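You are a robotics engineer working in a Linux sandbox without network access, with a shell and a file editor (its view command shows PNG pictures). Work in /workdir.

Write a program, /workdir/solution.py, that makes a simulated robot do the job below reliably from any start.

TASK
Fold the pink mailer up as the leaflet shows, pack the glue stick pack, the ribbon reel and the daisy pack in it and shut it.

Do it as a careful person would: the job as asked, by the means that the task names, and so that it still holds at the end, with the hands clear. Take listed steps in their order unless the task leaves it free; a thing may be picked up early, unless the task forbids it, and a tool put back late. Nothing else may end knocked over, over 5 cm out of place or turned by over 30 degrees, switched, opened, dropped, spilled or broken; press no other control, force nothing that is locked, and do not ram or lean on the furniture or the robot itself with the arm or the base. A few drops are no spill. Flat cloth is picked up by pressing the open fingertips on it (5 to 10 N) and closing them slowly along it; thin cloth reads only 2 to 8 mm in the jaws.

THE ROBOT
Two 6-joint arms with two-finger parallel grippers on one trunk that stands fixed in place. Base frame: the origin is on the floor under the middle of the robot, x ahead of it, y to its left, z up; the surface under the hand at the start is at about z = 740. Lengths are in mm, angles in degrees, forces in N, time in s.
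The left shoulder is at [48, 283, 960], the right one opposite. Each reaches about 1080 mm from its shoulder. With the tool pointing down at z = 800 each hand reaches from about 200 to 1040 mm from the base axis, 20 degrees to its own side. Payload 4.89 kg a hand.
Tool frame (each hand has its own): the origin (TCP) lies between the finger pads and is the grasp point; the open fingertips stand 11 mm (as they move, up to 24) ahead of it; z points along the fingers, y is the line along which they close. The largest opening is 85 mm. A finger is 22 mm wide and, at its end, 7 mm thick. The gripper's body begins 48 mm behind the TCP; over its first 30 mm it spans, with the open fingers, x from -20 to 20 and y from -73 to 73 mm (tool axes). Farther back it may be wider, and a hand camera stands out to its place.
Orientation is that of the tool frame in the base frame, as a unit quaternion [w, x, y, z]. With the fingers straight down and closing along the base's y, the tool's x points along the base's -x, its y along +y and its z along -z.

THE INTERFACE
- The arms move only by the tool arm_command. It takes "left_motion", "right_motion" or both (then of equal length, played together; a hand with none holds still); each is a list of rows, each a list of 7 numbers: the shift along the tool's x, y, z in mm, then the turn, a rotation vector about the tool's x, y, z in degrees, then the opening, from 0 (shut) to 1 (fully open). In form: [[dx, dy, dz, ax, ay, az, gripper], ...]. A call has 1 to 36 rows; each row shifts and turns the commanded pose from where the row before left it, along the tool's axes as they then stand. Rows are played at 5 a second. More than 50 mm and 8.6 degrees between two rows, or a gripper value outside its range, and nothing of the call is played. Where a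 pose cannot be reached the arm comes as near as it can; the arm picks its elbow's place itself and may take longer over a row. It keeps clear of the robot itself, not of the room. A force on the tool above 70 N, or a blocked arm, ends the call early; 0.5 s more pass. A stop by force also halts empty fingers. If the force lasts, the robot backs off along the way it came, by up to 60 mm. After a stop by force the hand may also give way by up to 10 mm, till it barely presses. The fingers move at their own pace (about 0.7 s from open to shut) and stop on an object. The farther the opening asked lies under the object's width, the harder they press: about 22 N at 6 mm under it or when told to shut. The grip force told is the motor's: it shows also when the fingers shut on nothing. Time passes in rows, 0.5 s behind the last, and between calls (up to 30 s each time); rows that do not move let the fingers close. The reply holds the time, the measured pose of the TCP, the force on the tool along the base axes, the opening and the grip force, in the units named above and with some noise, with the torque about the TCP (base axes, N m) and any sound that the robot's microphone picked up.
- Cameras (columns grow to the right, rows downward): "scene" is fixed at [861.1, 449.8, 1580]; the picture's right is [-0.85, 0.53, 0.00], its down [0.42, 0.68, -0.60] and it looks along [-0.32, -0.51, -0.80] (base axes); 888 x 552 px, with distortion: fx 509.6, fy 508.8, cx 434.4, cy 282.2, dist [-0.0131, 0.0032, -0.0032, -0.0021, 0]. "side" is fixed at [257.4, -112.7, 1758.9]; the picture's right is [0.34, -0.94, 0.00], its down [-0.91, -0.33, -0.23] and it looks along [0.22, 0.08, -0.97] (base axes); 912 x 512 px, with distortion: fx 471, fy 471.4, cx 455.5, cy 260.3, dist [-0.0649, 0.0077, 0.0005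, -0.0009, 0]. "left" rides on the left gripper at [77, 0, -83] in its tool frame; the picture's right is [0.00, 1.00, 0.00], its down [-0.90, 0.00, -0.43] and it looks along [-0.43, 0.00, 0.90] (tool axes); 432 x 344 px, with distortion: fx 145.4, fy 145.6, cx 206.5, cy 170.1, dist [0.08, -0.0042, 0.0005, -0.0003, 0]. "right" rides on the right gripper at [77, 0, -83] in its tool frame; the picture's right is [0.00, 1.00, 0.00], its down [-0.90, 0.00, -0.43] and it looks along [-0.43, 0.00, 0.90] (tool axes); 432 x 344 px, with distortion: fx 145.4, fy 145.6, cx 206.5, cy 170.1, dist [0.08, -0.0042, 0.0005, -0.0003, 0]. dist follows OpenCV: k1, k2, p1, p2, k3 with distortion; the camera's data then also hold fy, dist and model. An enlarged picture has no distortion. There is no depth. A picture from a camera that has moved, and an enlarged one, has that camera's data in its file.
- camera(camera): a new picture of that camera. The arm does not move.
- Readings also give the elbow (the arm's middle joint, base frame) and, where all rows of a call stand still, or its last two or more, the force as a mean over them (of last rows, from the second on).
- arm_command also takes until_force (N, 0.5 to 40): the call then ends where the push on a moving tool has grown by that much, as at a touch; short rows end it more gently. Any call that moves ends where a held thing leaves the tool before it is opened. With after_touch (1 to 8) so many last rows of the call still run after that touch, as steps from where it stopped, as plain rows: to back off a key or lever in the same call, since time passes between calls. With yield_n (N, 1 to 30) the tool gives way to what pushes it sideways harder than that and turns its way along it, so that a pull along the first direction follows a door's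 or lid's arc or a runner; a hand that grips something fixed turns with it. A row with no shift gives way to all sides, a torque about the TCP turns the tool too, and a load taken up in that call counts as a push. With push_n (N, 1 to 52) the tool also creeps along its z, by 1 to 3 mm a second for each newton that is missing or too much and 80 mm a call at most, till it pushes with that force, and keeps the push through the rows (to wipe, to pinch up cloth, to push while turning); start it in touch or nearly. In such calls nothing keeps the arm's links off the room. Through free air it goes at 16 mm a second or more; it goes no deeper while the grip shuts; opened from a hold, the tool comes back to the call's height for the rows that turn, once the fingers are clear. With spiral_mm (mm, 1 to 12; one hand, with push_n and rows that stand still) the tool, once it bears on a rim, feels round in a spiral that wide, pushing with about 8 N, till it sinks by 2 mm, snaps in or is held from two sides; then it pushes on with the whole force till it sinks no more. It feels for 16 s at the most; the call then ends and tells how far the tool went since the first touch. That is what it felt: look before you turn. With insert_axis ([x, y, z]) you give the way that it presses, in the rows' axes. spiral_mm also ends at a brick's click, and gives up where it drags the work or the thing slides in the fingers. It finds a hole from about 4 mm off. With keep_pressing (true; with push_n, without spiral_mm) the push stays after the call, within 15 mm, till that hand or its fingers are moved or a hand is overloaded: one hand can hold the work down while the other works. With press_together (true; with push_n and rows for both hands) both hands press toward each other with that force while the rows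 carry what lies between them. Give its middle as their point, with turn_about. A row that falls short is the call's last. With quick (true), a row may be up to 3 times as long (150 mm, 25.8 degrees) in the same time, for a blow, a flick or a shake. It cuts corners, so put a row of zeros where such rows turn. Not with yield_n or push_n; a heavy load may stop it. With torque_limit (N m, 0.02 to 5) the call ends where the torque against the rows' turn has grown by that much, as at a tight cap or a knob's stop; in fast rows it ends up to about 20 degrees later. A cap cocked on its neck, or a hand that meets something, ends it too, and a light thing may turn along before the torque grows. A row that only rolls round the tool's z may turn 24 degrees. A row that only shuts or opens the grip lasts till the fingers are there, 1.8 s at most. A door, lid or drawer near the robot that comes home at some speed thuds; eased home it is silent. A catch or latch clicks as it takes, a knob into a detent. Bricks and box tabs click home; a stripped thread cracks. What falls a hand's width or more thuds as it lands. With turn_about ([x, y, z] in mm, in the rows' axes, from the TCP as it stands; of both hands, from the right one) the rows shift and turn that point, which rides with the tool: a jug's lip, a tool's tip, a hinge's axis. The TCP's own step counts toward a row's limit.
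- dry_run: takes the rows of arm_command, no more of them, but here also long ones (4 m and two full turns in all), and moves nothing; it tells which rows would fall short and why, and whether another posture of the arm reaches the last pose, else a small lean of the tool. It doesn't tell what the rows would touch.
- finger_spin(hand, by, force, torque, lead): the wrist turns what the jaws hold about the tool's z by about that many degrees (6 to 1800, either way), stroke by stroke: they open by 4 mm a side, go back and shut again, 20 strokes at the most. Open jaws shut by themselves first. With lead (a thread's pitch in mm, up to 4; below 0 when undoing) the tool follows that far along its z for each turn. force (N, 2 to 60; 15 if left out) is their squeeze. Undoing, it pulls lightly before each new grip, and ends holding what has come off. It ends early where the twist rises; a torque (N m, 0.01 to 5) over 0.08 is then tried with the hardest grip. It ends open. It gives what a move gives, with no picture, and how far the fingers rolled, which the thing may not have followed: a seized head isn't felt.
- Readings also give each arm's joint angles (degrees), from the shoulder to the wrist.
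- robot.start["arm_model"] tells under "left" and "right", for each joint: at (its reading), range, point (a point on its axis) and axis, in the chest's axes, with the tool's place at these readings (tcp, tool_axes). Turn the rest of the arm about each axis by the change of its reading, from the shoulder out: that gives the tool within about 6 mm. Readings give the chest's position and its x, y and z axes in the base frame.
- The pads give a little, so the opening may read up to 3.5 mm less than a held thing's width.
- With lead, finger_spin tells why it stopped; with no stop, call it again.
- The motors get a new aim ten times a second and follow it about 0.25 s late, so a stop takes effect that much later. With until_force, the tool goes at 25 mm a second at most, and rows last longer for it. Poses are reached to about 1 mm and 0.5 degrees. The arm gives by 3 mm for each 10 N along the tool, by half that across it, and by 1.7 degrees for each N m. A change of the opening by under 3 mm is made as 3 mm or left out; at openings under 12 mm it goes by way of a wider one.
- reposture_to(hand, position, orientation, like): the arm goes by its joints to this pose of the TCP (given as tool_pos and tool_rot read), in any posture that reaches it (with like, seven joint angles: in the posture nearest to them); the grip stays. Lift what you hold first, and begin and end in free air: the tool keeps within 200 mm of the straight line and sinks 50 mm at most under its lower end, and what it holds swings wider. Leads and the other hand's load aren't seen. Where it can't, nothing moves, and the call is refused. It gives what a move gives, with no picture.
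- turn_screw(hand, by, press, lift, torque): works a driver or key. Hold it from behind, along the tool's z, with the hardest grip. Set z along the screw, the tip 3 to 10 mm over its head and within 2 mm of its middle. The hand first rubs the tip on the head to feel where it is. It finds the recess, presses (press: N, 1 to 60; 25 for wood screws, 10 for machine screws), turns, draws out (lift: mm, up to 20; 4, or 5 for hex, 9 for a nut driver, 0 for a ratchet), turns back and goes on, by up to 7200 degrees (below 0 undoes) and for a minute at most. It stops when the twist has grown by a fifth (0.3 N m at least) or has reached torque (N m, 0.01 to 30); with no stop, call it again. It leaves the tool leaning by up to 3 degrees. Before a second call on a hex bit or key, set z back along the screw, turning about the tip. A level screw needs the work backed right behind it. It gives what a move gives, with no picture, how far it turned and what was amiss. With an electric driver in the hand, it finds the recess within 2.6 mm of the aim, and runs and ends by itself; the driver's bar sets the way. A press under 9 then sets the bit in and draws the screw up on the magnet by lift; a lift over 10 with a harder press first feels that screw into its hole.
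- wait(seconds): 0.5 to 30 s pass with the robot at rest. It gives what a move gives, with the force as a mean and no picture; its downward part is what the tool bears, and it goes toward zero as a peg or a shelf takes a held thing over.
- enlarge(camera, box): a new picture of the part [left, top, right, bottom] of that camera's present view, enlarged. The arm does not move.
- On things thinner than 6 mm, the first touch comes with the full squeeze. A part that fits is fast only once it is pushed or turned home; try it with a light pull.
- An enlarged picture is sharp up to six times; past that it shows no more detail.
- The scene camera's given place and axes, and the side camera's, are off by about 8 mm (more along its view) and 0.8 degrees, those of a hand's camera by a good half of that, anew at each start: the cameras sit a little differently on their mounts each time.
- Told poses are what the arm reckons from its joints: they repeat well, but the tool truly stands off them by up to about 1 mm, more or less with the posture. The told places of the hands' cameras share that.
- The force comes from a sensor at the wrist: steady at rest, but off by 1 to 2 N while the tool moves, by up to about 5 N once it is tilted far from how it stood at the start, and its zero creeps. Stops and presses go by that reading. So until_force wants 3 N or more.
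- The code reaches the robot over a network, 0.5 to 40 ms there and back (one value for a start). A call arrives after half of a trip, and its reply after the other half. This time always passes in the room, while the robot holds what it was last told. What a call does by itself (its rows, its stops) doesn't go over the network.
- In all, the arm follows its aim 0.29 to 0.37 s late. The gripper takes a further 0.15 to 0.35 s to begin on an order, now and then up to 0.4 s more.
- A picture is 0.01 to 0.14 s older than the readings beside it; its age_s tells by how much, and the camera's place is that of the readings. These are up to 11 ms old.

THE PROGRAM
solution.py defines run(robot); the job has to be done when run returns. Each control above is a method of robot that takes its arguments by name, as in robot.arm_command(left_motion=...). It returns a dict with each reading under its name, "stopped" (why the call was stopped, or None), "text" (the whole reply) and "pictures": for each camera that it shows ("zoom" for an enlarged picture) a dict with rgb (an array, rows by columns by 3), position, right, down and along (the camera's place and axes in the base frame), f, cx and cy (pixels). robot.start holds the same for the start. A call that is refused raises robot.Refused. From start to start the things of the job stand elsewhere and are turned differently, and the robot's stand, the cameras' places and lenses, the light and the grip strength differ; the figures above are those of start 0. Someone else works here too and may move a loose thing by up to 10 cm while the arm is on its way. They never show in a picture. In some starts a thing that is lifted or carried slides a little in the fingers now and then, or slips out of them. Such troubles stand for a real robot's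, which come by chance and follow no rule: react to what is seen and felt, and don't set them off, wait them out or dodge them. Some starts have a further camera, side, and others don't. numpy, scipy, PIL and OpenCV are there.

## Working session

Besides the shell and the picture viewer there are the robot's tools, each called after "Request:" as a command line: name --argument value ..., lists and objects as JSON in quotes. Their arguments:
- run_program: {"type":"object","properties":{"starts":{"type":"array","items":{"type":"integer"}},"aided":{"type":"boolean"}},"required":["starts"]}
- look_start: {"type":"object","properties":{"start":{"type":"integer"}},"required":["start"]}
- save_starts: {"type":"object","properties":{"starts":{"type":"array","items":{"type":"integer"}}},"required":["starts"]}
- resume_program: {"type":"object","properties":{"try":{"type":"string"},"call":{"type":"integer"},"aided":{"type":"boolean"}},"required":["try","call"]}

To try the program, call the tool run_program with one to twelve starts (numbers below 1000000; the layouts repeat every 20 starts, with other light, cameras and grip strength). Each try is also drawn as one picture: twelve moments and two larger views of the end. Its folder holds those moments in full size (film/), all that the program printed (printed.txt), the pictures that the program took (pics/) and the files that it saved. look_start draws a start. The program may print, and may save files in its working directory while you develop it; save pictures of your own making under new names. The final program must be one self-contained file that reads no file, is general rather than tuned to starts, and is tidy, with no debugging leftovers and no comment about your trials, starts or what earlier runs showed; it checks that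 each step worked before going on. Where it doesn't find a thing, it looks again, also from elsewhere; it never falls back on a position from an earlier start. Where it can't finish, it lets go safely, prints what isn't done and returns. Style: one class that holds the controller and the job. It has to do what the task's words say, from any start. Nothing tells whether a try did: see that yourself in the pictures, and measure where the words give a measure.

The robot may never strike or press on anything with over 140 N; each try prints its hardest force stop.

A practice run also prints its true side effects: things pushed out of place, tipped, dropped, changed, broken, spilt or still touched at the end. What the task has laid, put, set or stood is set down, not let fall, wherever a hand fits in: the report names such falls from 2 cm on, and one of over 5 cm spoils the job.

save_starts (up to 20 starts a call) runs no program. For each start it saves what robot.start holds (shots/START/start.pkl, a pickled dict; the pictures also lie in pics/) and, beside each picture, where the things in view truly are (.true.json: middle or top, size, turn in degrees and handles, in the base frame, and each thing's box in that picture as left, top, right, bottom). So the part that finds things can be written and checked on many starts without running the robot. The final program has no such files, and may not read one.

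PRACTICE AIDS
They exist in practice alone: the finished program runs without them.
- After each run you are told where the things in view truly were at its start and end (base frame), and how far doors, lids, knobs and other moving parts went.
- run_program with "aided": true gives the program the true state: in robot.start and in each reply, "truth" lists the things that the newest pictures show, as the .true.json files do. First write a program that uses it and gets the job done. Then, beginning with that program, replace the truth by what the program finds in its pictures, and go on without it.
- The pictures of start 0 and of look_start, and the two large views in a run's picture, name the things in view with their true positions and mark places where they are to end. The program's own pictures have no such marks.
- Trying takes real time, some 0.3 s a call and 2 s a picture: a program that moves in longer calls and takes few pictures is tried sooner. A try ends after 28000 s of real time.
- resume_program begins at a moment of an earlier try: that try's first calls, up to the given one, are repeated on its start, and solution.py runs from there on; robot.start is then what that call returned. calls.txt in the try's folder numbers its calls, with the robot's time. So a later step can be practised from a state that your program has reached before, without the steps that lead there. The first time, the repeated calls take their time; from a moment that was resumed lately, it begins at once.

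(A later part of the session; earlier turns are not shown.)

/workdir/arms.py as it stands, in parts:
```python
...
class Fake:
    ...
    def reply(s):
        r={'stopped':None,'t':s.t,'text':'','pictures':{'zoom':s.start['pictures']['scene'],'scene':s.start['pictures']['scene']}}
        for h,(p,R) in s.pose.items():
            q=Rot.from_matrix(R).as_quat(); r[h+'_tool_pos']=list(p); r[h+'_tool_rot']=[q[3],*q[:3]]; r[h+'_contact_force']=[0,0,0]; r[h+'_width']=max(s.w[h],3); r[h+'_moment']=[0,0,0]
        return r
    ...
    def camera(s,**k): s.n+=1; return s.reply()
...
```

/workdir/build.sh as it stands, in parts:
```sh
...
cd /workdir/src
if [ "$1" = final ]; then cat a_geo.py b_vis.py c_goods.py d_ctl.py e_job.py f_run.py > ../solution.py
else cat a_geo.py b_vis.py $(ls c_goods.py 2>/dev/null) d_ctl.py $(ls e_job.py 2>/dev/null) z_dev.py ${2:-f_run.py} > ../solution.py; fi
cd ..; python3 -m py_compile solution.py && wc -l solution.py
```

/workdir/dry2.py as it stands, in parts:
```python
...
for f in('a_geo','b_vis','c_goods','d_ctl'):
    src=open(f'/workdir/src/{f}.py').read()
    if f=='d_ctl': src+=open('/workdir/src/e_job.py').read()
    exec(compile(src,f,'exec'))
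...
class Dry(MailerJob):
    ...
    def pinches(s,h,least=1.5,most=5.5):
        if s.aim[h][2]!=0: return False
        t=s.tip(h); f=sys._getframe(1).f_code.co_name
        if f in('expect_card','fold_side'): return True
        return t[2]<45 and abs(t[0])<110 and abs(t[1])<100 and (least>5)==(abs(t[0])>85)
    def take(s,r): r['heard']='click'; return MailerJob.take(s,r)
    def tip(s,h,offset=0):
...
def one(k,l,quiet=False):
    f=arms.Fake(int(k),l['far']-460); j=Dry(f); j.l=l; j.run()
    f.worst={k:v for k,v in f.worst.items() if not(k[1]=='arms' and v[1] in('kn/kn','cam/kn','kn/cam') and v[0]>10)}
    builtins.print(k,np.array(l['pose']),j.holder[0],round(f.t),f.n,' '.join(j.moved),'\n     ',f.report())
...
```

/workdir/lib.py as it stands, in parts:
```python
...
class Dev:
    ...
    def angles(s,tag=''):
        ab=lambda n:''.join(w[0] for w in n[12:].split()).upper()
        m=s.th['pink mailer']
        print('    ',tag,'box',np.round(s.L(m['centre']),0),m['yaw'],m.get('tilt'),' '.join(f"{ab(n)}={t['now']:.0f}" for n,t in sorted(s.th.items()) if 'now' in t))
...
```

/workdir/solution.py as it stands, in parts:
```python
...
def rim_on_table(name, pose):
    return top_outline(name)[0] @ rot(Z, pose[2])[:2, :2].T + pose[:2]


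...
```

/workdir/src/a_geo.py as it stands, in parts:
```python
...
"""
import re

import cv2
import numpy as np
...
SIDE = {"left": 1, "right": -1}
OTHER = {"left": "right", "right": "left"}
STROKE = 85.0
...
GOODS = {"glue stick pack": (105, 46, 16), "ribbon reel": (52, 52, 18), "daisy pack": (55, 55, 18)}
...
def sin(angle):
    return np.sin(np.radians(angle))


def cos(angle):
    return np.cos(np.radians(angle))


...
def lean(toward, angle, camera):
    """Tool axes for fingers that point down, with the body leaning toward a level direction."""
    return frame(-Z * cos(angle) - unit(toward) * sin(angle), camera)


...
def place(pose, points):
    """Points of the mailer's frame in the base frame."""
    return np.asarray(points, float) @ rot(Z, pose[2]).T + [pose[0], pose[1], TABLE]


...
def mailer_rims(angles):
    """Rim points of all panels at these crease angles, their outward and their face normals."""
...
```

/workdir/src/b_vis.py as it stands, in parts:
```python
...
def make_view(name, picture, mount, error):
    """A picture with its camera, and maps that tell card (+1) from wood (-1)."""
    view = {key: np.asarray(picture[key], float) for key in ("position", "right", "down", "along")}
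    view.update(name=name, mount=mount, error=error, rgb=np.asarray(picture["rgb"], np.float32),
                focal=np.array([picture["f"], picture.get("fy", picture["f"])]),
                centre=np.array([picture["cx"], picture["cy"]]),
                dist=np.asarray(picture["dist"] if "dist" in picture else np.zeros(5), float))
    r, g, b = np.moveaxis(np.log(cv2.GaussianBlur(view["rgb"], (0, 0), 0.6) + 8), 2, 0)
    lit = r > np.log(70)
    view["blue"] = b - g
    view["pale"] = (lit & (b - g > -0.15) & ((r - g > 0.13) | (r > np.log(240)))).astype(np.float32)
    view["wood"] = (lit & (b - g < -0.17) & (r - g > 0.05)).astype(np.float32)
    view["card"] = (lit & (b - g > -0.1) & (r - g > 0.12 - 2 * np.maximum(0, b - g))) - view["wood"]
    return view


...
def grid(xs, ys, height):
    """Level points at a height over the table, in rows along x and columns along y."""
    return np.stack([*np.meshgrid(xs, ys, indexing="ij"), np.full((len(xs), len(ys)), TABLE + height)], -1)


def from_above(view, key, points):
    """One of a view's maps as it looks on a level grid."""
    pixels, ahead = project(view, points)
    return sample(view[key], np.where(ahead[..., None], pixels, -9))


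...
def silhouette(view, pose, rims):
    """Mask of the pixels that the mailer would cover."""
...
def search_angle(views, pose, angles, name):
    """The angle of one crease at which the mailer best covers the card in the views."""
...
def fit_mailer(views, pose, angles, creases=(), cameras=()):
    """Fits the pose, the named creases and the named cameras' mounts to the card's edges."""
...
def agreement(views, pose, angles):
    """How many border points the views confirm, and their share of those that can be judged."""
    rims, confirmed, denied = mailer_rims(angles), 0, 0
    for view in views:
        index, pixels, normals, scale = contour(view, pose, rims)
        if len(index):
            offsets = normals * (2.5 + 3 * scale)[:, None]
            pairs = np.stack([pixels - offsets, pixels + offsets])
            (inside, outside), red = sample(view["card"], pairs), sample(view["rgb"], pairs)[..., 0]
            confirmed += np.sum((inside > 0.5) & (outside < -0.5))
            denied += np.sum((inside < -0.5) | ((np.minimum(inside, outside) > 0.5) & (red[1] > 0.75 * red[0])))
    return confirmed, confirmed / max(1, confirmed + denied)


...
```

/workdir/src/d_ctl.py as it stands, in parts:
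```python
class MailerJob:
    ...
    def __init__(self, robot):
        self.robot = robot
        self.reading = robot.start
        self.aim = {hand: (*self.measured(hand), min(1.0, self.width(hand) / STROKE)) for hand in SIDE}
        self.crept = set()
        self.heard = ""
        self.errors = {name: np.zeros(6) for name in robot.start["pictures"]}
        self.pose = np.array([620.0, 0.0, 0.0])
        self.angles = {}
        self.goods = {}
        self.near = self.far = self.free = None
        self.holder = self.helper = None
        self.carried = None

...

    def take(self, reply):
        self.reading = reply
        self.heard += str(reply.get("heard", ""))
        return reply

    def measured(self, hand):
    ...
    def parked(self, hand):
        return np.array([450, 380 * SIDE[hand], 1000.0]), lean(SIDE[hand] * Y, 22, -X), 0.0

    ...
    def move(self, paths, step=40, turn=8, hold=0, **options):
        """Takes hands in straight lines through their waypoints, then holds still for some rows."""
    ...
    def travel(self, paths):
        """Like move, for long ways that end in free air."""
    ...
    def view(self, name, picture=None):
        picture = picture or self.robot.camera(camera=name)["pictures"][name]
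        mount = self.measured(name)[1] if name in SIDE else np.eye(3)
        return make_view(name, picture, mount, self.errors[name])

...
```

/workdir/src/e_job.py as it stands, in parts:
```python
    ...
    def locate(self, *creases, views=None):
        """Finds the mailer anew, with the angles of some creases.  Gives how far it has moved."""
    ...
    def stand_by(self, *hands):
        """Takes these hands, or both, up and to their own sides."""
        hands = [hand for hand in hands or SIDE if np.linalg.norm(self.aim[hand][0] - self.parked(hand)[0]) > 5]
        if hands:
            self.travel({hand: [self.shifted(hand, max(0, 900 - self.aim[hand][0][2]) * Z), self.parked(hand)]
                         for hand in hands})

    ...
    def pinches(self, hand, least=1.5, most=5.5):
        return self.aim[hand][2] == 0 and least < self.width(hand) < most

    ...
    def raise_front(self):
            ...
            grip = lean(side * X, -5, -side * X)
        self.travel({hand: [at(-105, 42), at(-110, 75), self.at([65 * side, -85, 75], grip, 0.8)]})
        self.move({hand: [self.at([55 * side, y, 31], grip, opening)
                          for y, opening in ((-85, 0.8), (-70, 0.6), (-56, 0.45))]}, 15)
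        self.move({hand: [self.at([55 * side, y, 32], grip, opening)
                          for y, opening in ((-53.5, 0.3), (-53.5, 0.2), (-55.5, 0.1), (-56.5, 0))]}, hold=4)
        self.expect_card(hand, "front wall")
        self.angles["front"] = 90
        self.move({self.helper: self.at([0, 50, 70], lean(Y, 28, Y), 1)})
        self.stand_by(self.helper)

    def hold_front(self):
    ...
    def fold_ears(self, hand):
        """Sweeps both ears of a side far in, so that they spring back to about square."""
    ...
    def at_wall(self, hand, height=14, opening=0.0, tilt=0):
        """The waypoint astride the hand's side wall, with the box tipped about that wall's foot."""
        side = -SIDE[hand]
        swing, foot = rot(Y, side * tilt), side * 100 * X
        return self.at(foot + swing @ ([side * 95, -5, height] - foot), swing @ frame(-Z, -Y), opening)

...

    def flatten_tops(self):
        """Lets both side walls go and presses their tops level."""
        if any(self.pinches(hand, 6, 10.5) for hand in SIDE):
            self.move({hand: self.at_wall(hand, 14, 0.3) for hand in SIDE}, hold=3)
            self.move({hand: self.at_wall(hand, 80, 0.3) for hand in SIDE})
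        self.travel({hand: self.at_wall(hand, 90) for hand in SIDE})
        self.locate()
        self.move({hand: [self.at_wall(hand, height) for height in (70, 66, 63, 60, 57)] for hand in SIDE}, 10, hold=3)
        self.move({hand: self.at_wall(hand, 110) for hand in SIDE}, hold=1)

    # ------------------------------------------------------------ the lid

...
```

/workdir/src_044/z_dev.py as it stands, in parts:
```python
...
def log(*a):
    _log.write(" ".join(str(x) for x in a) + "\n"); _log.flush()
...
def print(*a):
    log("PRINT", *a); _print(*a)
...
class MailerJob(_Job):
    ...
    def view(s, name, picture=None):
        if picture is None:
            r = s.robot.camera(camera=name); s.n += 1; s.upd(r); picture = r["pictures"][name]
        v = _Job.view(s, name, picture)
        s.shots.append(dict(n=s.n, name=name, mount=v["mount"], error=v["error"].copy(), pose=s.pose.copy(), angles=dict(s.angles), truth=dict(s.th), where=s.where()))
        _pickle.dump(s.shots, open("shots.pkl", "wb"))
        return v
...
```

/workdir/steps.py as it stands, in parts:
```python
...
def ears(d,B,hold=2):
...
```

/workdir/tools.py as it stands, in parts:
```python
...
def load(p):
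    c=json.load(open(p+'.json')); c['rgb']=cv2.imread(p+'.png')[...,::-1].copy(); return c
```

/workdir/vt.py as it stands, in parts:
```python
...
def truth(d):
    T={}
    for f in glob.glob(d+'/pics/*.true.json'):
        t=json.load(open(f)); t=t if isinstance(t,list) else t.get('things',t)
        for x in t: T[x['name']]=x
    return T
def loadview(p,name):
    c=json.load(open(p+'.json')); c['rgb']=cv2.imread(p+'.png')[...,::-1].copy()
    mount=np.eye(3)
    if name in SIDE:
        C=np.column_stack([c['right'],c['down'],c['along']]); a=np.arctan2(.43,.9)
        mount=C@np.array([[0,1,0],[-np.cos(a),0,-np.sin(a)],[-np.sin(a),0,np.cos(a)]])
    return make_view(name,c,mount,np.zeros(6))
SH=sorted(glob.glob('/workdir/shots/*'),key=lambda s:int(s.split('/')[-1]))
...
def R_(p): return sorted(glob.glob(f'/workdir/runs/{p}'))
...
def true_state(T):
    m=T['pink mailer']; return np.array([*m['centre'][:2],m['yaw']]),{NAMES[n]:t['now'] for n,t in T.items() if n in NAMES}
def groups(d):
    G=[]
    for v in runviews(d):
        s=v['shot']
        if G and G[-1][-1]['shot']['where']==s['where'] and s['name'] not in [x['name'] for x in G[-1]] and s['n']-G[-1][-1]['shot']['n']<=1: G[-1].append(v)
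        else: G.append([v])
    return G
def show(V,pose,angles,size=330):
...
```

```bash
cd /workdir && grep -A1 -E "fold_side" runs/044*/log.txt | grep -v "^--" | cut -c1-170; sed -n 78,92p runs/045_start219/log.txt | cut -c1-170; grep -n "stopped in row 5" -B3 -A3 runs/045_start219/calls.txt | cut -c1-250 | head; sed -n 153,156p runs/045_start219/calls.txt | cut -c1-300
```

```text
[120] fold_side:1039 |r 256,-6,19 box -1,-1,4,-1d,t2
[121] fold_side:1040 |l -54,-81,88 w2.8 box 3,-2,71,-1d,t2 FW=34
[122] fold_side:1043 |r 213,-5,19 F-1,-2,-2 box 4,-2,73,-1d,t1
[123] fold_side:1044 |l -54,-56,33 w2.8 box 4,1,4,-1d,t1 FW=89 LBE=-25 RIW=5 ROW=10 RWT=6
[124] fold_side:1045 |r 147,-5,70 F-1,-2,-3 w42.8 box 3,1,4,0d,t1 ROW=67
[125] fold_side:1049 |r 92,-5,69 F2,-2,0 w44.0 box 1,1,3,0d,t1 RBE=91 RIW=11 ROW=90 RWT=30
[126] fold_side:1051 |r 80,-4,50 F5,-0,6 e2 w44.8 box -0,1,2,0d,t1 RIW=15 RWT=96
[127] fold_side:1052 |r 88,-5,16 F3,-0,6 e2 w27.2 box 1,1,3,0d,t1 RIW=61 RWT=99
[128] fold_side:1055 |r 96,-4,16 F2,-1,7 e3 w9.2 box 1,1,3,0d,t1 RIW=109 RWT=71
[129] fold_side:1057 |r 96,-5,18 F5,1,-1 e2 w9.2 box 1,1,4,0d
     * {'heard': 'click, click'}
[130] fold_side:1058 |r 95,-4,15 F8,-7,32 e13 w9.2 box -0,1,3,0d,t1 RIW=101 RWT=80
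[131] fold_side:1060 |r 95,-4,15 F5,1,7 e3 w9.2 box -0,1,3,0d,t1
[132] release_front:904 |l -54,-55,32 w26.0 box -0,1,1,0d
[142] fold_side:1039 |l -255,-4,17 F-4,-1,0 e3 box -0,0,2,0d
[143] fold_side:1040 |r 98,-5,15 w9.2 box 2,0,21,0d,t12
[144] fold_side:1043 |l -212,-4,18 F-4,-1,0 e2 box 2,0,21,0d,t12
[145] fold_side:1044 |r 95,-5,14 w9.2 box -0,1,3,-1d,t1 LIW=5 LOW=10 LWT=5
[146] fold_side:1045 |l -147,-5,69 F-4,-1,-1 w42.0 box -0,0,3,0d,t1 LOW=65
[147] fold_side:1049 |l -91,-4,68 F-8,-0,1 w42.8 box 1,0,2,0d LIW=11 LOW=90 LWT=30
[148] fold_side:1051 |l -78,-4,48 F-2,0,3 w42.5 box -0,1,1,-1d LIW=16 LWT=100
[149] fold_side:1052 |l -86,-4,15 F-1,0,8 w27.2 box -0,0,2,-1d LIW=60
[150] fold_side:1055 |l -95,-4,15 F2,-0,7 w9.2 box 1,1,2,0d LIW=109 LWT=71
[151] fold_side:1057 |l -95,-4,17 e3 w9.2 box -0,1,3,0d,t1
     * {'heard': 'click, click'}
[152] fold_side:1058 |l -95,-3,10 F-5,-3,22 e8 w9.2 box 1,1,1,-1d LIW=98 LWT=82
[153] fold_side:1060 |l -95,-4,10 F-3,1,-1 e3 w9.2 box -0,0,2,0d
[154] flatten_tops:1089 |l -94,-4,12 e2 w25.2 |r 95,-5,14 w25.2 box 1,0,1,0d RIW=99
  LOC check_front_grip:923 moved 1.2 pose [620.8 -89.6  -0.2] agree 555 0.98 {'back': 0}  box -1,1,2,-1d 1s
[83] raise_back:959 |l -0,325,36 box -1,2,2,-1d
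[84] raise_back:961 |r 54,-83,107 w2.6 box -2,-0,88,0d,t4 FW=29
[85] raise_back:963 |l -1,261,36 box -2,-0,88,0d,t4
[86] raise_back:964 |r 54,-79,21 F-0,2,4 w2.6 box -1,1,11,-1d,t9 FW=49
[87] release_front:915 |r 54,-79,20 F1,2,3 w26.1 box -1,1,11,-1d,t9
[88] release_front:916 |r 54,-125,59 F0,3,2 w26.1 box -1,-0,10,-1d,t9
[89] raise_back:967 |r -1,-14,49 w85.1 box -1,-1,10,-1d,t9
[90] raise_back:968 |r 0,-13,9 F0,1,5 w85.1 box -1,-2,6,-1d,t5 BW=5 L=4
[91] raise_back:969 |r 1,-12,5 F-4,-3,23 e8 w86.1 box -1,-1,1,-1d BW=9 L=7 TF=2
[92] raise_back:971 |l -0,226,110 box -1,-1,1,-1d BW=35 L=1
[93] raise_back:973 |r -2,-34,96 w85.1 box -1,-1,1,-1d
  LOC raise_back:974 moved FAIL pose [620.8 -89.6  -0.2] agree 278 0.73 {'front': 50, 'back': 42}  box -1,-1,1,-1d 3s
PRINT Trouble: the mailer does not look as it should
[98] let_go:1233 |l 0,226,110 w26.1 |r -2,-34,96 w85.1 box -2,-2,1,0d
153 314.9 s arm_command
154 316.9 s arm_command
155 317.8 s arm_command
156 319.5 s arm_command
```

```bash
cd /workdir && cat > t1.py <<'E'
exec(open('/workdir/vt.py').read())
G=groups(R_('045_start219')[0])
g=[g for g in G if g[0]['shot']['where'].startswith('raise_back')][0]
pose,ang=true_state(g[-1]['shot']['truth']); s=g[0]['shot']; print(pose,{k:v for k,v in ang.items() if abs(v)>2},s['pose'],s['angles'])
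print(agreement(g,pose,ang))
se=dict(s['angles'])
for n in('front','back'): se[n]=search_angle(g,s['pose'],se,n)
print(se)
for a in (s['angles'],se):
    f=fit_mailer(g,s['pose'],a,('front','back')); print(f,agreement(g,*f))
cv2.imwrite('tmp.png',np.vstack([show(g,pose,ang),show(g,*f)]))
E
python3 t1.py
```

```text
[620. -91.  -1.] {'back': 35.0, 'front': 48.5} [620.8 -89.6  -0.2] {'front': 50, 'back': 42}
(np.int64(327), np.float64(0.8195488721804511))
{'front': 48, 'back': 24}
(array([621.2, -91.2,  -0. ]), {'front': np.float64(48.95452327385134), 'back': np.float64(36.029761994981975)}) (np.int64(334), np.float64(0.8106796116504854))
(array([621.2, -91.2,  -0. ]), {'front': np.float64(48.906154931300506), 'back': np.float64(36.02538444051977)}) (np.int64(334), np.float64(0.8087167070217918))
```

View /workdir/tmp.png

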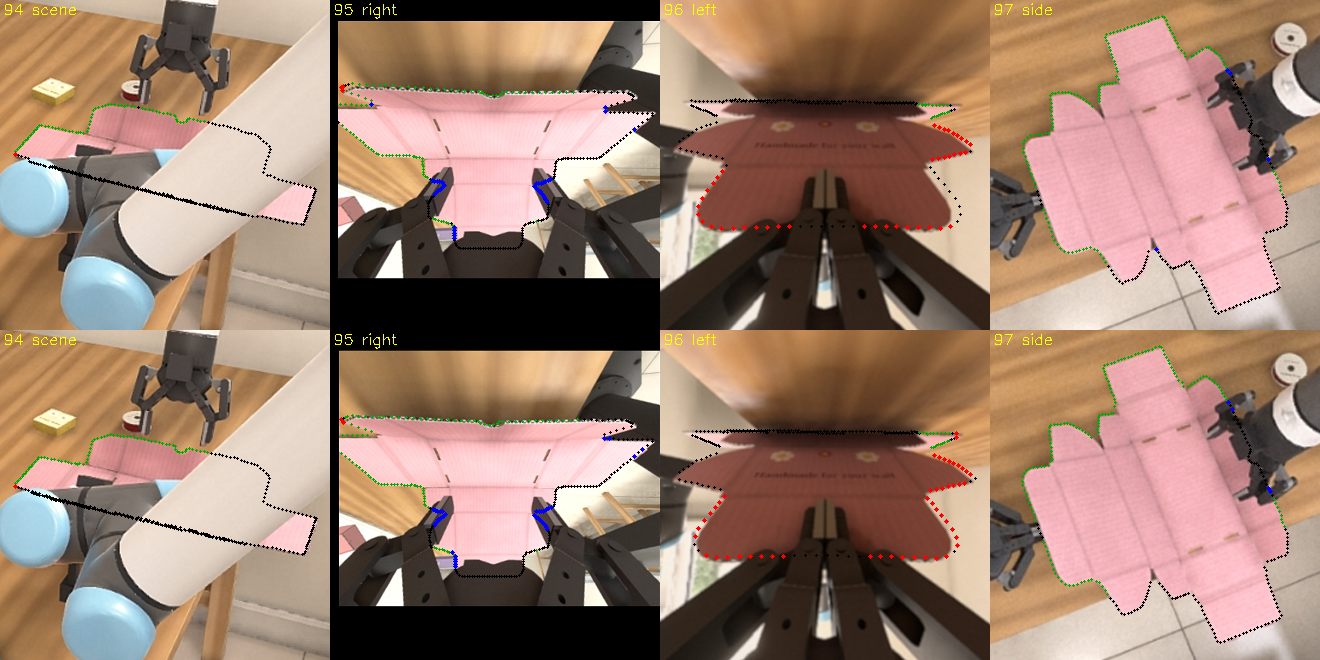

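```bash
cd /workdir && cat arms.py && python3 -c "
import json; L=json.load(open('layouts.json')); print(L['9'])" && cat > t1.py <<'E'
exec(open('/workdir/vt.py').read())
# wood pixels: ratio (g-b)/(r-g) in hand and scene views near the blank
for d in SH[:40:2]:
    o=[]
    for n in('scene','left','right'):
        v=loadview(f'{d}/pics/000_{n}',n); r,g,b=np.moveaxis(np.log(cv2.GaussianBlur(v['rgb'],(0,0),.6)+8),2,0)
        T=truth(d); m=T['pink mailer']; P=grid(np.arange(-150,150,5)+m['centre'][0]+50,np.arange(-350,350,5),0)
        w=from_above(v,'wood',P)>.99; v['q']=((g-b)/np.maximum(r-g,.01)).astype('f4'); q=from_above(v,'q',P)[w]
        o.append(np.percentile(q,[.5,5,50]).round(2).tolist() if len(q) else None)
    print(d[-3:],o)
G=groups(R_('045_start219')[0])
g=[g for g in G if g[0]['shot']['where'].startswith('raise_back')][0]; v=g[2]
r,g_,b=np.moveaxis(np.log(cv2.GaussianBlur(v['rgb'],(0,0),.6)+8),2,0)
pose,ang=true_state(g[-1]['shot']['truth']); m=(cv2.erode(silhouette(v,pose,mailer_rims(ang)),np.ones((5,5)))>0)&(v['wood']>0)
print(np.percentile(((g_-b)/(r-g_))[m],[5,50,80,95]),np.median(v['rgb'][m],0))
E
python3 t1.py
```

```text
"""kinematic stand-in for the robot: integrates rows and checks the arms' clearances"""
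import numpy as np, pickle
from scipy.spatial.transform import Rotation as Rot
SIDE={'left':1,'right':-1}; Z=np.array([0,0,1.])
def links(h,p,R):
    s=SIDE[h]; z=R[:,2]; Pw=p-242*z; S=np.array([60,420.*s,960]); w=(Pw-S)[:2]
    a=np.arctan2(w[1],w[0])+s*np.arcsin(min(1,134/np.linalg.norm(w)))
    u=np.array([np.cos(a),np.sin(a),0]); n=np.array([-np.sin(a),np.cos(a),0]); o=n*s
    a6=np.cross(z,n); sing=np.linalg.norm(a6); a6/=sing
    W2=Pw-100*a6; W1=W2+127*o; r=(W1-S)@u; hz=W1[2]-960; D=np.hypot(r,hz)
    c=(D*D-425**2-392**2)/(2*425*392); el=np.degrees(np.arccos(np.clip(c,-1,1)))
    up=np.arctan2(hz,r)+np.arccos(np.clip((D*D+425**2-392**2)/(2*425*D),-1,1))
    E=S+425*(np.cos(up)*u+np.sin(up)*Z)
    x0=np.cross(n,z)/sing; roll=np.degrees(np.arctan2(np.cross(x0,R[:,0])@z,x0@R[:,0]))
    C={'base':(S-Z*150,S+Z*10,62),'shoulder':(S,S-o*150,62),'upper':(S-o*138,E-o*138,50),'elbow':(E-o*150,E,58),'fore':(E-7*o,W1,42),
       'w1':(W1+o*15,W2,42),'w2':(W2-a6*20,Pw,42),'w3':(Pw-z*20,p-z*135,40),'hand':(p-z*135,p-z*80,38),
       'kn':(p-z*70-R[:,1]*55,p-z*70+R[:,1]*55,18),'fing':(p-z*70,p+z*10,14),'cam':(p-z*110+R[:,0]*40,p-z*96+R[:,0]*80,16)}
    return C,dict(elbow=el if c<1 else -(D-817),roll=roll,sing=np.degrees(np.arcsin(min(1,sing))),W1=W1,W2=W2)
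T=np.linspace(0,1,12)[:,None]
def seg(a,b):
    P=a[0]+(a[1]-a[0])*T; d=b[1]-b[0]; t=np.clip((P-b[0])@d/(d@d),0,1)
    return np.linalg.norm(P-b[0]-t[:,None]*d,axis=1).min()-a[2]-b[2]
def check(poses,edge=None):
    C={};I={}
    for h in poses: C[h],I[h]=links(h,*poses[h])
    out={}
    out['arms']=min((seg(a,b),i+'/'+j) for i,a in C['left'].items() for j,b in C['right'].items())
    for h in C:
        far=['w1','w2','w3','hand','kn','fing','cam']
        out[h[0]+'self']=min((seg(C[h][i],C[h][j]),i+'/'+j) for i in far for j in('base','shoulder','upper'))
        out[h[0]+'hand']=min((seg(C[h][i],C[h]['fore']),i) for i in('hand','kn','cam','fing'))
        body=[(np.array([60,-420,770.]),np.array([60,420,770.]),75),(np.array([0,0,0.]),np.array([0,0,1800.]),70)]
        out[h[0]+'body']=min((seg(C[h][i],b),i) for i in far+['fore'] for b in body)
        out[h[0]+'table']=min((min(C[h][i][0][2],C[h][i][1][2])-C[h][i][2]-740,i) for i in('w1','w2','w3','fore'))
        out[h[0]+'elbow']=(min(I[h]['elbow']-2,164-I[h]['elbow']),''); out[h[0]+'roll']=(175-abs(I[h]['roll']),''); out[h[0]+'sing']=(I[h]['sing'],'')
        if edge is not None:
            nrm=np.array([-np.cos(np.radians(36)),0,np.sin(np.radians(36))]); f=np.array([edge+460,0,740.])
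            best=(999,'')
            for i,c in C[h].items():
                for P in c[:2]:
                    v=P-f; s=np.clip(v@np.array([nrm[2],0,-nrm[0]]),0,330); q=f+s*np.array([nrm[2],0,-nrm[0]]); q[1]=P[1]
                    best=min(best,(np.linalg.norm(P-q)-c[2],i))
            out[h[0]+'leaf']=best
    out['wall']=min((min(c[0][1],c[1][1])-c[2]+700,i) for i,c in C['right'].items())
    return out
LIM=dict(arms=50,self=40,hand=20,body=75,table=25,elbow=12,roll=2,sing=18,leaf=20,wall=40)
class Fake:
    class Refused(Exception): pass
    def __init__(s,start,edge=None,truth=None):
        s.start=dict(pickle.load(open(f'/workdir/shots/{start}/start.pkl','rb'))); s.pose={}; s.w={}; s.t=0; s.n=0; s.edge=edge; s.worst={}; s.tag=''
        s.start['truth']=truth or []
        for h in SIDE:
            q=s.start[h+'_tool_rot']; s.pose[h]=(np.array(s.start[h+'_tool_pos']),Rot.from_quat([*q[1:],q[0]]).as_matrix()); s.w[h]=85.
    def reply(s):
        r={'stopped':None,'t':s.t,'text':'','pictures':{'zoom':s.start['pictures']['scene'],'scene':s.start['pictures']['scene']}}
        for h,(p,R) in s.pose.items():
            q=Rot.from_matrix(R).as_quat(); r[h+'_tool_pos']=list(p); r[h+'_tool_rot']=[q[3],*q[:3]]; r[h+'_contact_force']=[0,0,0]; r[h+'_width']=max(s.w[h],3); r[h+'_moment']=[0,0,0]
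        return r
    def arm_command(s,left_motion=None,right_motion=None,**kw):
        M={h:m for h,m in(('left',left_motion),('right',right_motion)) if m}; n=len(next(iter(M.values()))); s.n+=1
        assert 1<=n<=36 and all(len(m)==n for m in M.values())
        for i in range(n):
            moved=False
            for h,m in M.items():
                r=np.array(m[i]); p,R=s.pose[h]; k=3 if kw.get('quick') else 1
                assert np.linalg.norm(r[:3])<=50*k and (np.linalg.norm(r[3:6])<=8.6*k or (np.linalg.norm(r[3:5])<1e-6 and abs(r[5])<=24)) and 0<=r[6]<=1,r
                s.pose[h]=(p+R@r[:3],R@Rot.from_rotvec(np.radians(r[3:6])).as_matrix()); s.w[h]=85*r[6]; moved|=bool(np.abs(r[:6]).max()>.3)
            if moved and (i%3==2 or i==n-1):
                for k,(v,w) in check(s.pose,s.edge).items():
                    lim=LIM.get(k) or LIM[k[1:]]
                    if v<lim and v<s.worst.get((s.tag,k),(1e9,))[0]: s.worst[s.tag,k]=(v,w,s.n)
        s.t+=.2*n+.5; return s.reply()
    def wait(s,seconds): s.t+=seconds; s.n+=1; return s.reply()
    def camera(s,**k): s.n+=1; return s.reply()
    enlarge=camera
    def report(s): return '; '.join(f'{t}:{k}={v:.0f} {w} #{n}' for (t,k),(v,w,n) in s.worst.items())
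{'pose': [716.0, 30.0, 99.0], 'near': 410.0, 'far': 895.0, 'goods': {'glue stick pack': [545.0, 285.0, -11.0], 'ribbon reel': [520.0, -181.0, 65.0], 'daisy pack': [711.0, -318.0, -34.0]}}
s/0 [[0.88, 1.08, 1.31], [0.95, 1.27, 1.56], [0.93, 1.31, 1.53]]
s/2 [[0.72, 0.96, 1.14], [0.75, 1.08, 1.3], [0.9, 1.2, 1.48]]
s/4 [[0.85, 1.0, 1.2], [0.95, 1.19, 1.32], [0.86, 1.13, 1.29]]
s/6 [[0.88, 1.34, 1.5], [0.84, 1.3, 1.47], [1.01, 1.51, 1.75]]
s/8 [[0.91, 1.34, 1.47], [0.99, 1.3, 1.49], [0.93, 1.22, 1.43]]
/10 [[0.77, 1.16, 1.35], [0.96, 1.42, 1.68], [0.97, 1.42, 1.63]]
/12 [[0.73, 1.04, 1.27], [0.91, 1.18, 1.43], [1.04, 1.21, 1.46]]
/14 [[0.8, 1.06, 1.28], [0.84, 1.16, 1.46], [0.84, 1.25, 1.5]]
/16 [[0.8, 0.98, 1.15], [0.95, 1.14, 1.44], [0.96, 1.2, 1.59]]
/18 [[0.93, 1.04, 1.22], [0.85, 1.28, 1.44], [0.9, 1.38, 1.5]]
/31 [[0.88, 1.29, 1.5], [0.81, 1.21, 1.47], [0.64, 0.96, 1.27]]
/71 [[0.92, 1.31, 1.44], [0.95, 1.11, 1.39], [0.75, 0.94, 1.23]]
111 [[0.76, 1.06, 1.25], [0.75, 1.03, 1.31], [0.7, 0.96, 1.21]]
[0.3 0.4 0.4 0.8] [119.  65.  51.]
```

```bash
cd /workdir && cat > ed.py <<'E'
def sub(f,a,b,n=1):
    s=open(f'/workdir/src/{f}').read(); assert s.count(a)>=1,(f,a); assert n==0 or s.count(a)==n,(f,a,s.count(a)); open(f'/workdir/src/{f}','w').write(s.replace(a,b))
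def method(name,new,f='e_job.py'):
    """replace a whole method"""
    import re
    s=open(f'/workdir/src/{f}').read(); a=s.index(f'    def {name}(')
    m=re.search(r'\n\n    (def |# ---)',s[a:]); b=a+m.start()+1 if m else len(s)
    open(f'/workdir/src/{f}','w').write(s[:a]+new.strip('\n')+'\n'+s[b:])
E
python3 - <<'E'
exec(open('/workdir/ed.py').read())
sub('b_vis.py','view["wood"] = (lit & (b - g < -0.17) & (r - g > 0.05))','view["wood"] = (lit & (g - b > np.maximum(0.17, 0.55 * (r - g))) & (r - g > 0.05))')
sub('b_vis.py','''            denied += np.sum((inside < -0.5) | ((np.minimum(inside, outside) > 0.5) & (red[1] > 0.75 * red[0])))''',
'''            more_card = (np.minimum(inside, outside) > 0.5) & (red[1] > np.maximum(120, 0.75 * red[0]))
            denied += np.sum((inside < -0.5) | more_card)''')
sub('e_job.py','''        self.move({self.helper: self.at([0, 50, 70], lean(Y, 28, Y), 1)})
        self.stand_by(self.helper)
''','''        self.move({self.helper: self.at([0, 65, 75], lean(Y, 28, Y), 1)})
        self.travel({self.helper: self.parked(self.helper)})
''')
sub('d_ctl.py','''        picture = picture or self.robot.camera(camera=name)["pictures"][name]
''','''        picture = picture or self.listen(self.robot.camera(camera=name))["pictures"][name]
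''')
sub('d_ctl.py','''    def take(self, reply):
        self.reading = reply
        self.heard += str(reply.get("heard", ""))
        return reply
''','''    def listen(self, reply):
        self.clicks += str(reply.get("heard", "")).count("click")
        return reply

    def take(self, reply):
        self.reading = self.listen(reply)
        return reply
''')
sub('d_ctl.py','self.heard = ""','self.clicks = 0')
sub('z_dev.py','r = s.robot.camera(camera=name); s.n += 1;','r = s.listen(s.robot.camera(camera=name)); r.get("heard") and log("     * cam", r["heard"]); s.n += 1;')
method('fold_side','''
    def beside_wall(self, hand, x, z, tilt, opening=0.0, finger=-1):
        """The waypoint with the inner (1) or outer (-1) fingertip at a place on the hand's side of the mailer."""
        side = -SIDE[hand]
        return self.at([side * x, -5, z], lean(side * X, tilt, -Y), opening,
                       finger * side * (STROKE * opening / 2 + 3) * Y)

    def fold_side(self, hand, lifting):
        """Gets a finger under a side flap while the other hand lifts the mailer along a path,
        raises the flap and rolls it over the ears."""
        at, other = partial(self.beside_wall, hand), OTHER[hand]

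        def around(angle, radius, opening=0.0):
            return at(98 + radius * cos(angle), radius * sin(angle), 60, opening, 1)

        if self.angles.get(f"{hand} outer", 0) < 25:
            self.clicks = 0
            self.fold_ears(hand)
            self.travel({hand: [at(250, 110, 60, 0, 1), at(255, 22, 60, 0, 1)]})
            self.move({other: lifting[1:]}, hold=1)
            if not self.pinches(other, most=11):
                raise RuntimeError("the mailer slipped from the fingers")
            self.move({hand: at(212, 22, 60, 0, 1)})
            self.move({other: lifting[-2::-1]})
            self.move({hand: [around(20, 112), around(32, 108), around(45, 104), around(55, 102, 0.5),
                              at(135, 92, 60, 0.5, 1)]}, 12, 6, 1)
        else:
            self.travel({hand: [at(230, 110, 60, 0.5), at(175, 35, 60, 0.5)]})
        self.move({hand: [at(115, 48, 60, 0.5), at(103, 48, 60, 0.5)]}, 12, 6, 1)
        self.angles.update({f"{hand} outer": 50, f"{hand} top": 57, f"{hand} inner": 35})
        self.move({hand: [at(103, z, tilt, 0.5) for z, tilt in ((50, 40), (50, 20), (48, 0))]}, 12, 6, 1)
        self.seat_wall(hand)

    def seat_wall(self, hand):
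        """Pinches a rolled wall, so that its two tabs find their slots, and presses it down till both click."""
        for _ in range(3):
            self.move({hand: [self.beside_wall(hand, 103, z, 0, opening)
                              for z, opening in ((40, 0.38), (30, 0.33), (20, 0.33), (14, 0.3))]}, 12, 6, 1)
            for height, hold in ((14, 4), (20, 2), (2, 3), (13, 1)):
                self.move({hand: self.at_wall(hand, height)}, hold=hold)
            if not self.pinches(hand, 6, 10.5):
                raise RuntimeError(f"the {hand} wall is not between the fingers")
            if self.clicks < 2:
                self.move({hand: self.at_wall(hand, 14, 0.3)}, hold=3)
                self.move({hand: self.at_wall(hand, 80, 0.3)})
                self.press_tops([hand])
            if self.clicks >= 2:
                self.angles.update({f"{hand} {part}": 90 for part in ("outer", "top", "inner")})
                return
            self.move({hand: [self.beside_wall(hand, 112, z, 0, 0.7) for z in (100, 50)]}, 15)
        raise RuntimeError(f"the {hand} wall's tabs did not click home")

    def press_tops(self, hands):
        self.move({hand: self.at_wall(hand, 85) for hand in hands}, hold=3)
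        self.move({hand: [self.at_wall(hand, height) for height in (70, 66, 63, 60, 57)] for hand in hands}, 10, hold=3)
        self.move({hand: self.at_wall(hand, 110) for hand in hands}, hold=1)
''')
method('flatten_tops','''
    def flatten_tops(self):
        """Lets both side walls go and presses their tops level."""
        held = [hand for hand in SIDE if self.pinches(hand, 6, 10.5)]
        if held:
            self.move({hand: self.at_wall(hand, 14, 0.3) for hand in held}, hold=3)
            self.move({hand: self.at_wall(hand, 80, 0.3) for hand in held})
        self.travel({hand: self.at_wall(hand, 90) for hand in SIDE})
        self.locate()
        self.press_tops(SIDE)
''')
sub('a_geo.py','import re\n','import re\nfrom functools import partial\n')
E
sed -i "s/r\['heard'\]='click'/r['heard']='click, click'/; s/if f in('expect_card','fold_side')/if f in('expect_card','fold_side','seat_wall')/" dry2.py; ./build.sh dev; python3 dry2.py 9 15 18 4 7 2>&1 | tail -60
cat > dry3.py <<'E'
exec(open('/workdir/dry2.py').read().split("if __name__")[0])
rng=np.random.default_rng(int(sys.argv[1]))
out=mailer_rims({})[0]
for i in range(int(sys.argv[2])):
    while 1:
        near=rng.uniform(305,505); pose=np.array([near+rng.uniform(100,310),rng.uniform(-200,150),rng.uniform(-180,180) if len(sys.argv)<4 else rng.uniform(*map(float,sys.argv[3:5]))])
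        P=place(pose,out)
        if P[:,0].min()>near-60 and P[:,0].max()<near+470 and 470<pose[0]<745: break
    goods={}
    for n in GOODS:
        while 1:
            p=np.array([rng.uniform(near+60,near+440),rng.uniform(120,420) if n[0]=='g' else rng.uniform(-430,-70),rng.uniform(0,180)])
            Q=rim_on_table(n,p)
            if cKDTree(P[:,:2]).query(Q)[0].min()>25 and cKDTree(P[:,:2]).query(p[:2])[0]>60 and all(np.linalg.norm(p[:2]-q[:2])>90 for q in goods.values()): break
        goods[n]=p
    one('0',dict(pose=pose,near=near,far=near+485,goods=goods))
E
(python3 dry3.py 1 16 30 150 > d1.txt 2>&1 &  python3 dry3.py 2 20 > d2.txt 2>&1; wait); cat d1.txt d2.txt | grep -v "^ *$" | cut -c1-200 | sed -E 's/ [rgd]\[[^]]*\]>\[[^]]*\]//g'
```

```text
1375 solution.py
9 [716.  30.  99.] l 452 201 g[545. 285.]>[485. 430.] r[ 520. -181.]>[ 485. -275.] 
      raise_front:arms=37 w2/w2 #42
15 [609. -27. 121.] l 443 196 d[ 651. -303.]>[ 700. -320.] g[594. 276.]>[475. 295.] 
      
18 [673. 109.  24.] r 454 202 r[ 574. -320.]>[ 695. -335.] d[ 609. -175.]>[ 800. -290.] 
      raise_front:arms=40 hand/kn #43
4 [ 707. -147.  -10.] r 465 208 r[ 669. -322.]>[ 700. -365.] g[600. 288.]>[715. 295.] d[ 562. -275.]>[ 535. -455.] 
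      
7 [ 736. -194.   -6.] r 439 195 r[ 617. -401.]>[ 610. -455.] g[640. 143.]>[760. 250.] 
      
0 [637. -94.  84.] r 447 195 
      raise_front:arms=48 w2/w2 #40
0 [633.  29.  82.] r 422 178  
      raise_front:arms=40 hand/kn #19
0 [589. 140. 123.] l 426 183 
0 [ 669. -148.  146.] l 440 190 
      raise_front:arms=40 kn/hand #31
0 [613. -91. 119.] l 436 189 
      raise_front:arms=40 kn/hand #30; fold_ears:rleaf=13 cam #67; fold_ears:lleaf=13 cam #89
0 [549.  87. 136.] l 462 207 
0 [637.  45.  95.] l 429 183 
0 [ 615. -191.   57.] r 435 183 
0 [ 653. -186.  128.] l 458 201 
      raise_front:arms=40 kn/hand #42
0 [ 542. -173.   41.] r 425 184 
0 [616.  16.  94.] l 434 183 
      raise_front:arms=48 w2/w3 #33
0 [541. 100. 140.] l 425 183 
0 [ 504. -152.  140.] l 460 207 
0 [619. -22. 147.] l 446 196 
0 [702. 148. 141.] l 439 195 
0 [650.  82.  69.] r 459 202 
      raise_front:arms=40 hand/kn #43
0 [ 520.   85. -147.] l 449 196 
0 [628.  22. 168.] l 448 196 
0 [633. 102. -22.] r 448 196 
0 [ 528. -140. -115.] l 448 196 
0 [539. -94.  41.] r 424 183 
0 [637. 116. 132.] l 426 183 
0 [ 609.   44. -149.] l 444 195 
0 [544.  37.  -2.] r 429 184 
0 [563.  45. -78.] r 449 196 
0 [ 666.   26. -101.] l 446 195 
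0 [564. -99. -64.] r 449 195 
0 [ 525. -110.  -22.] r 434 184 
      fold_ears:lleaf=20 cam #62; fold_ears:rleaf=20 cam #84
0 [572. -38. -95.] l 440 184 
0 [665.  21.  -5.] r 448 196 
0 [698.  97.  57.] r 443 190 
      raise_front:arms=40 hand/kn #31
0 [ 488.    4. -107.] l 459 207 
0 [ 723. -131. -161.] l 464 208 
0 [694.  -2. 133.] l 460 201 
      raise_front:arms=40 kn/hand #42
0 [669. 144. 167.] l 442 195 
0 [ 659. -171.  136.] l 454 201 
      raise_front:arms=40 kn/hand #42
```

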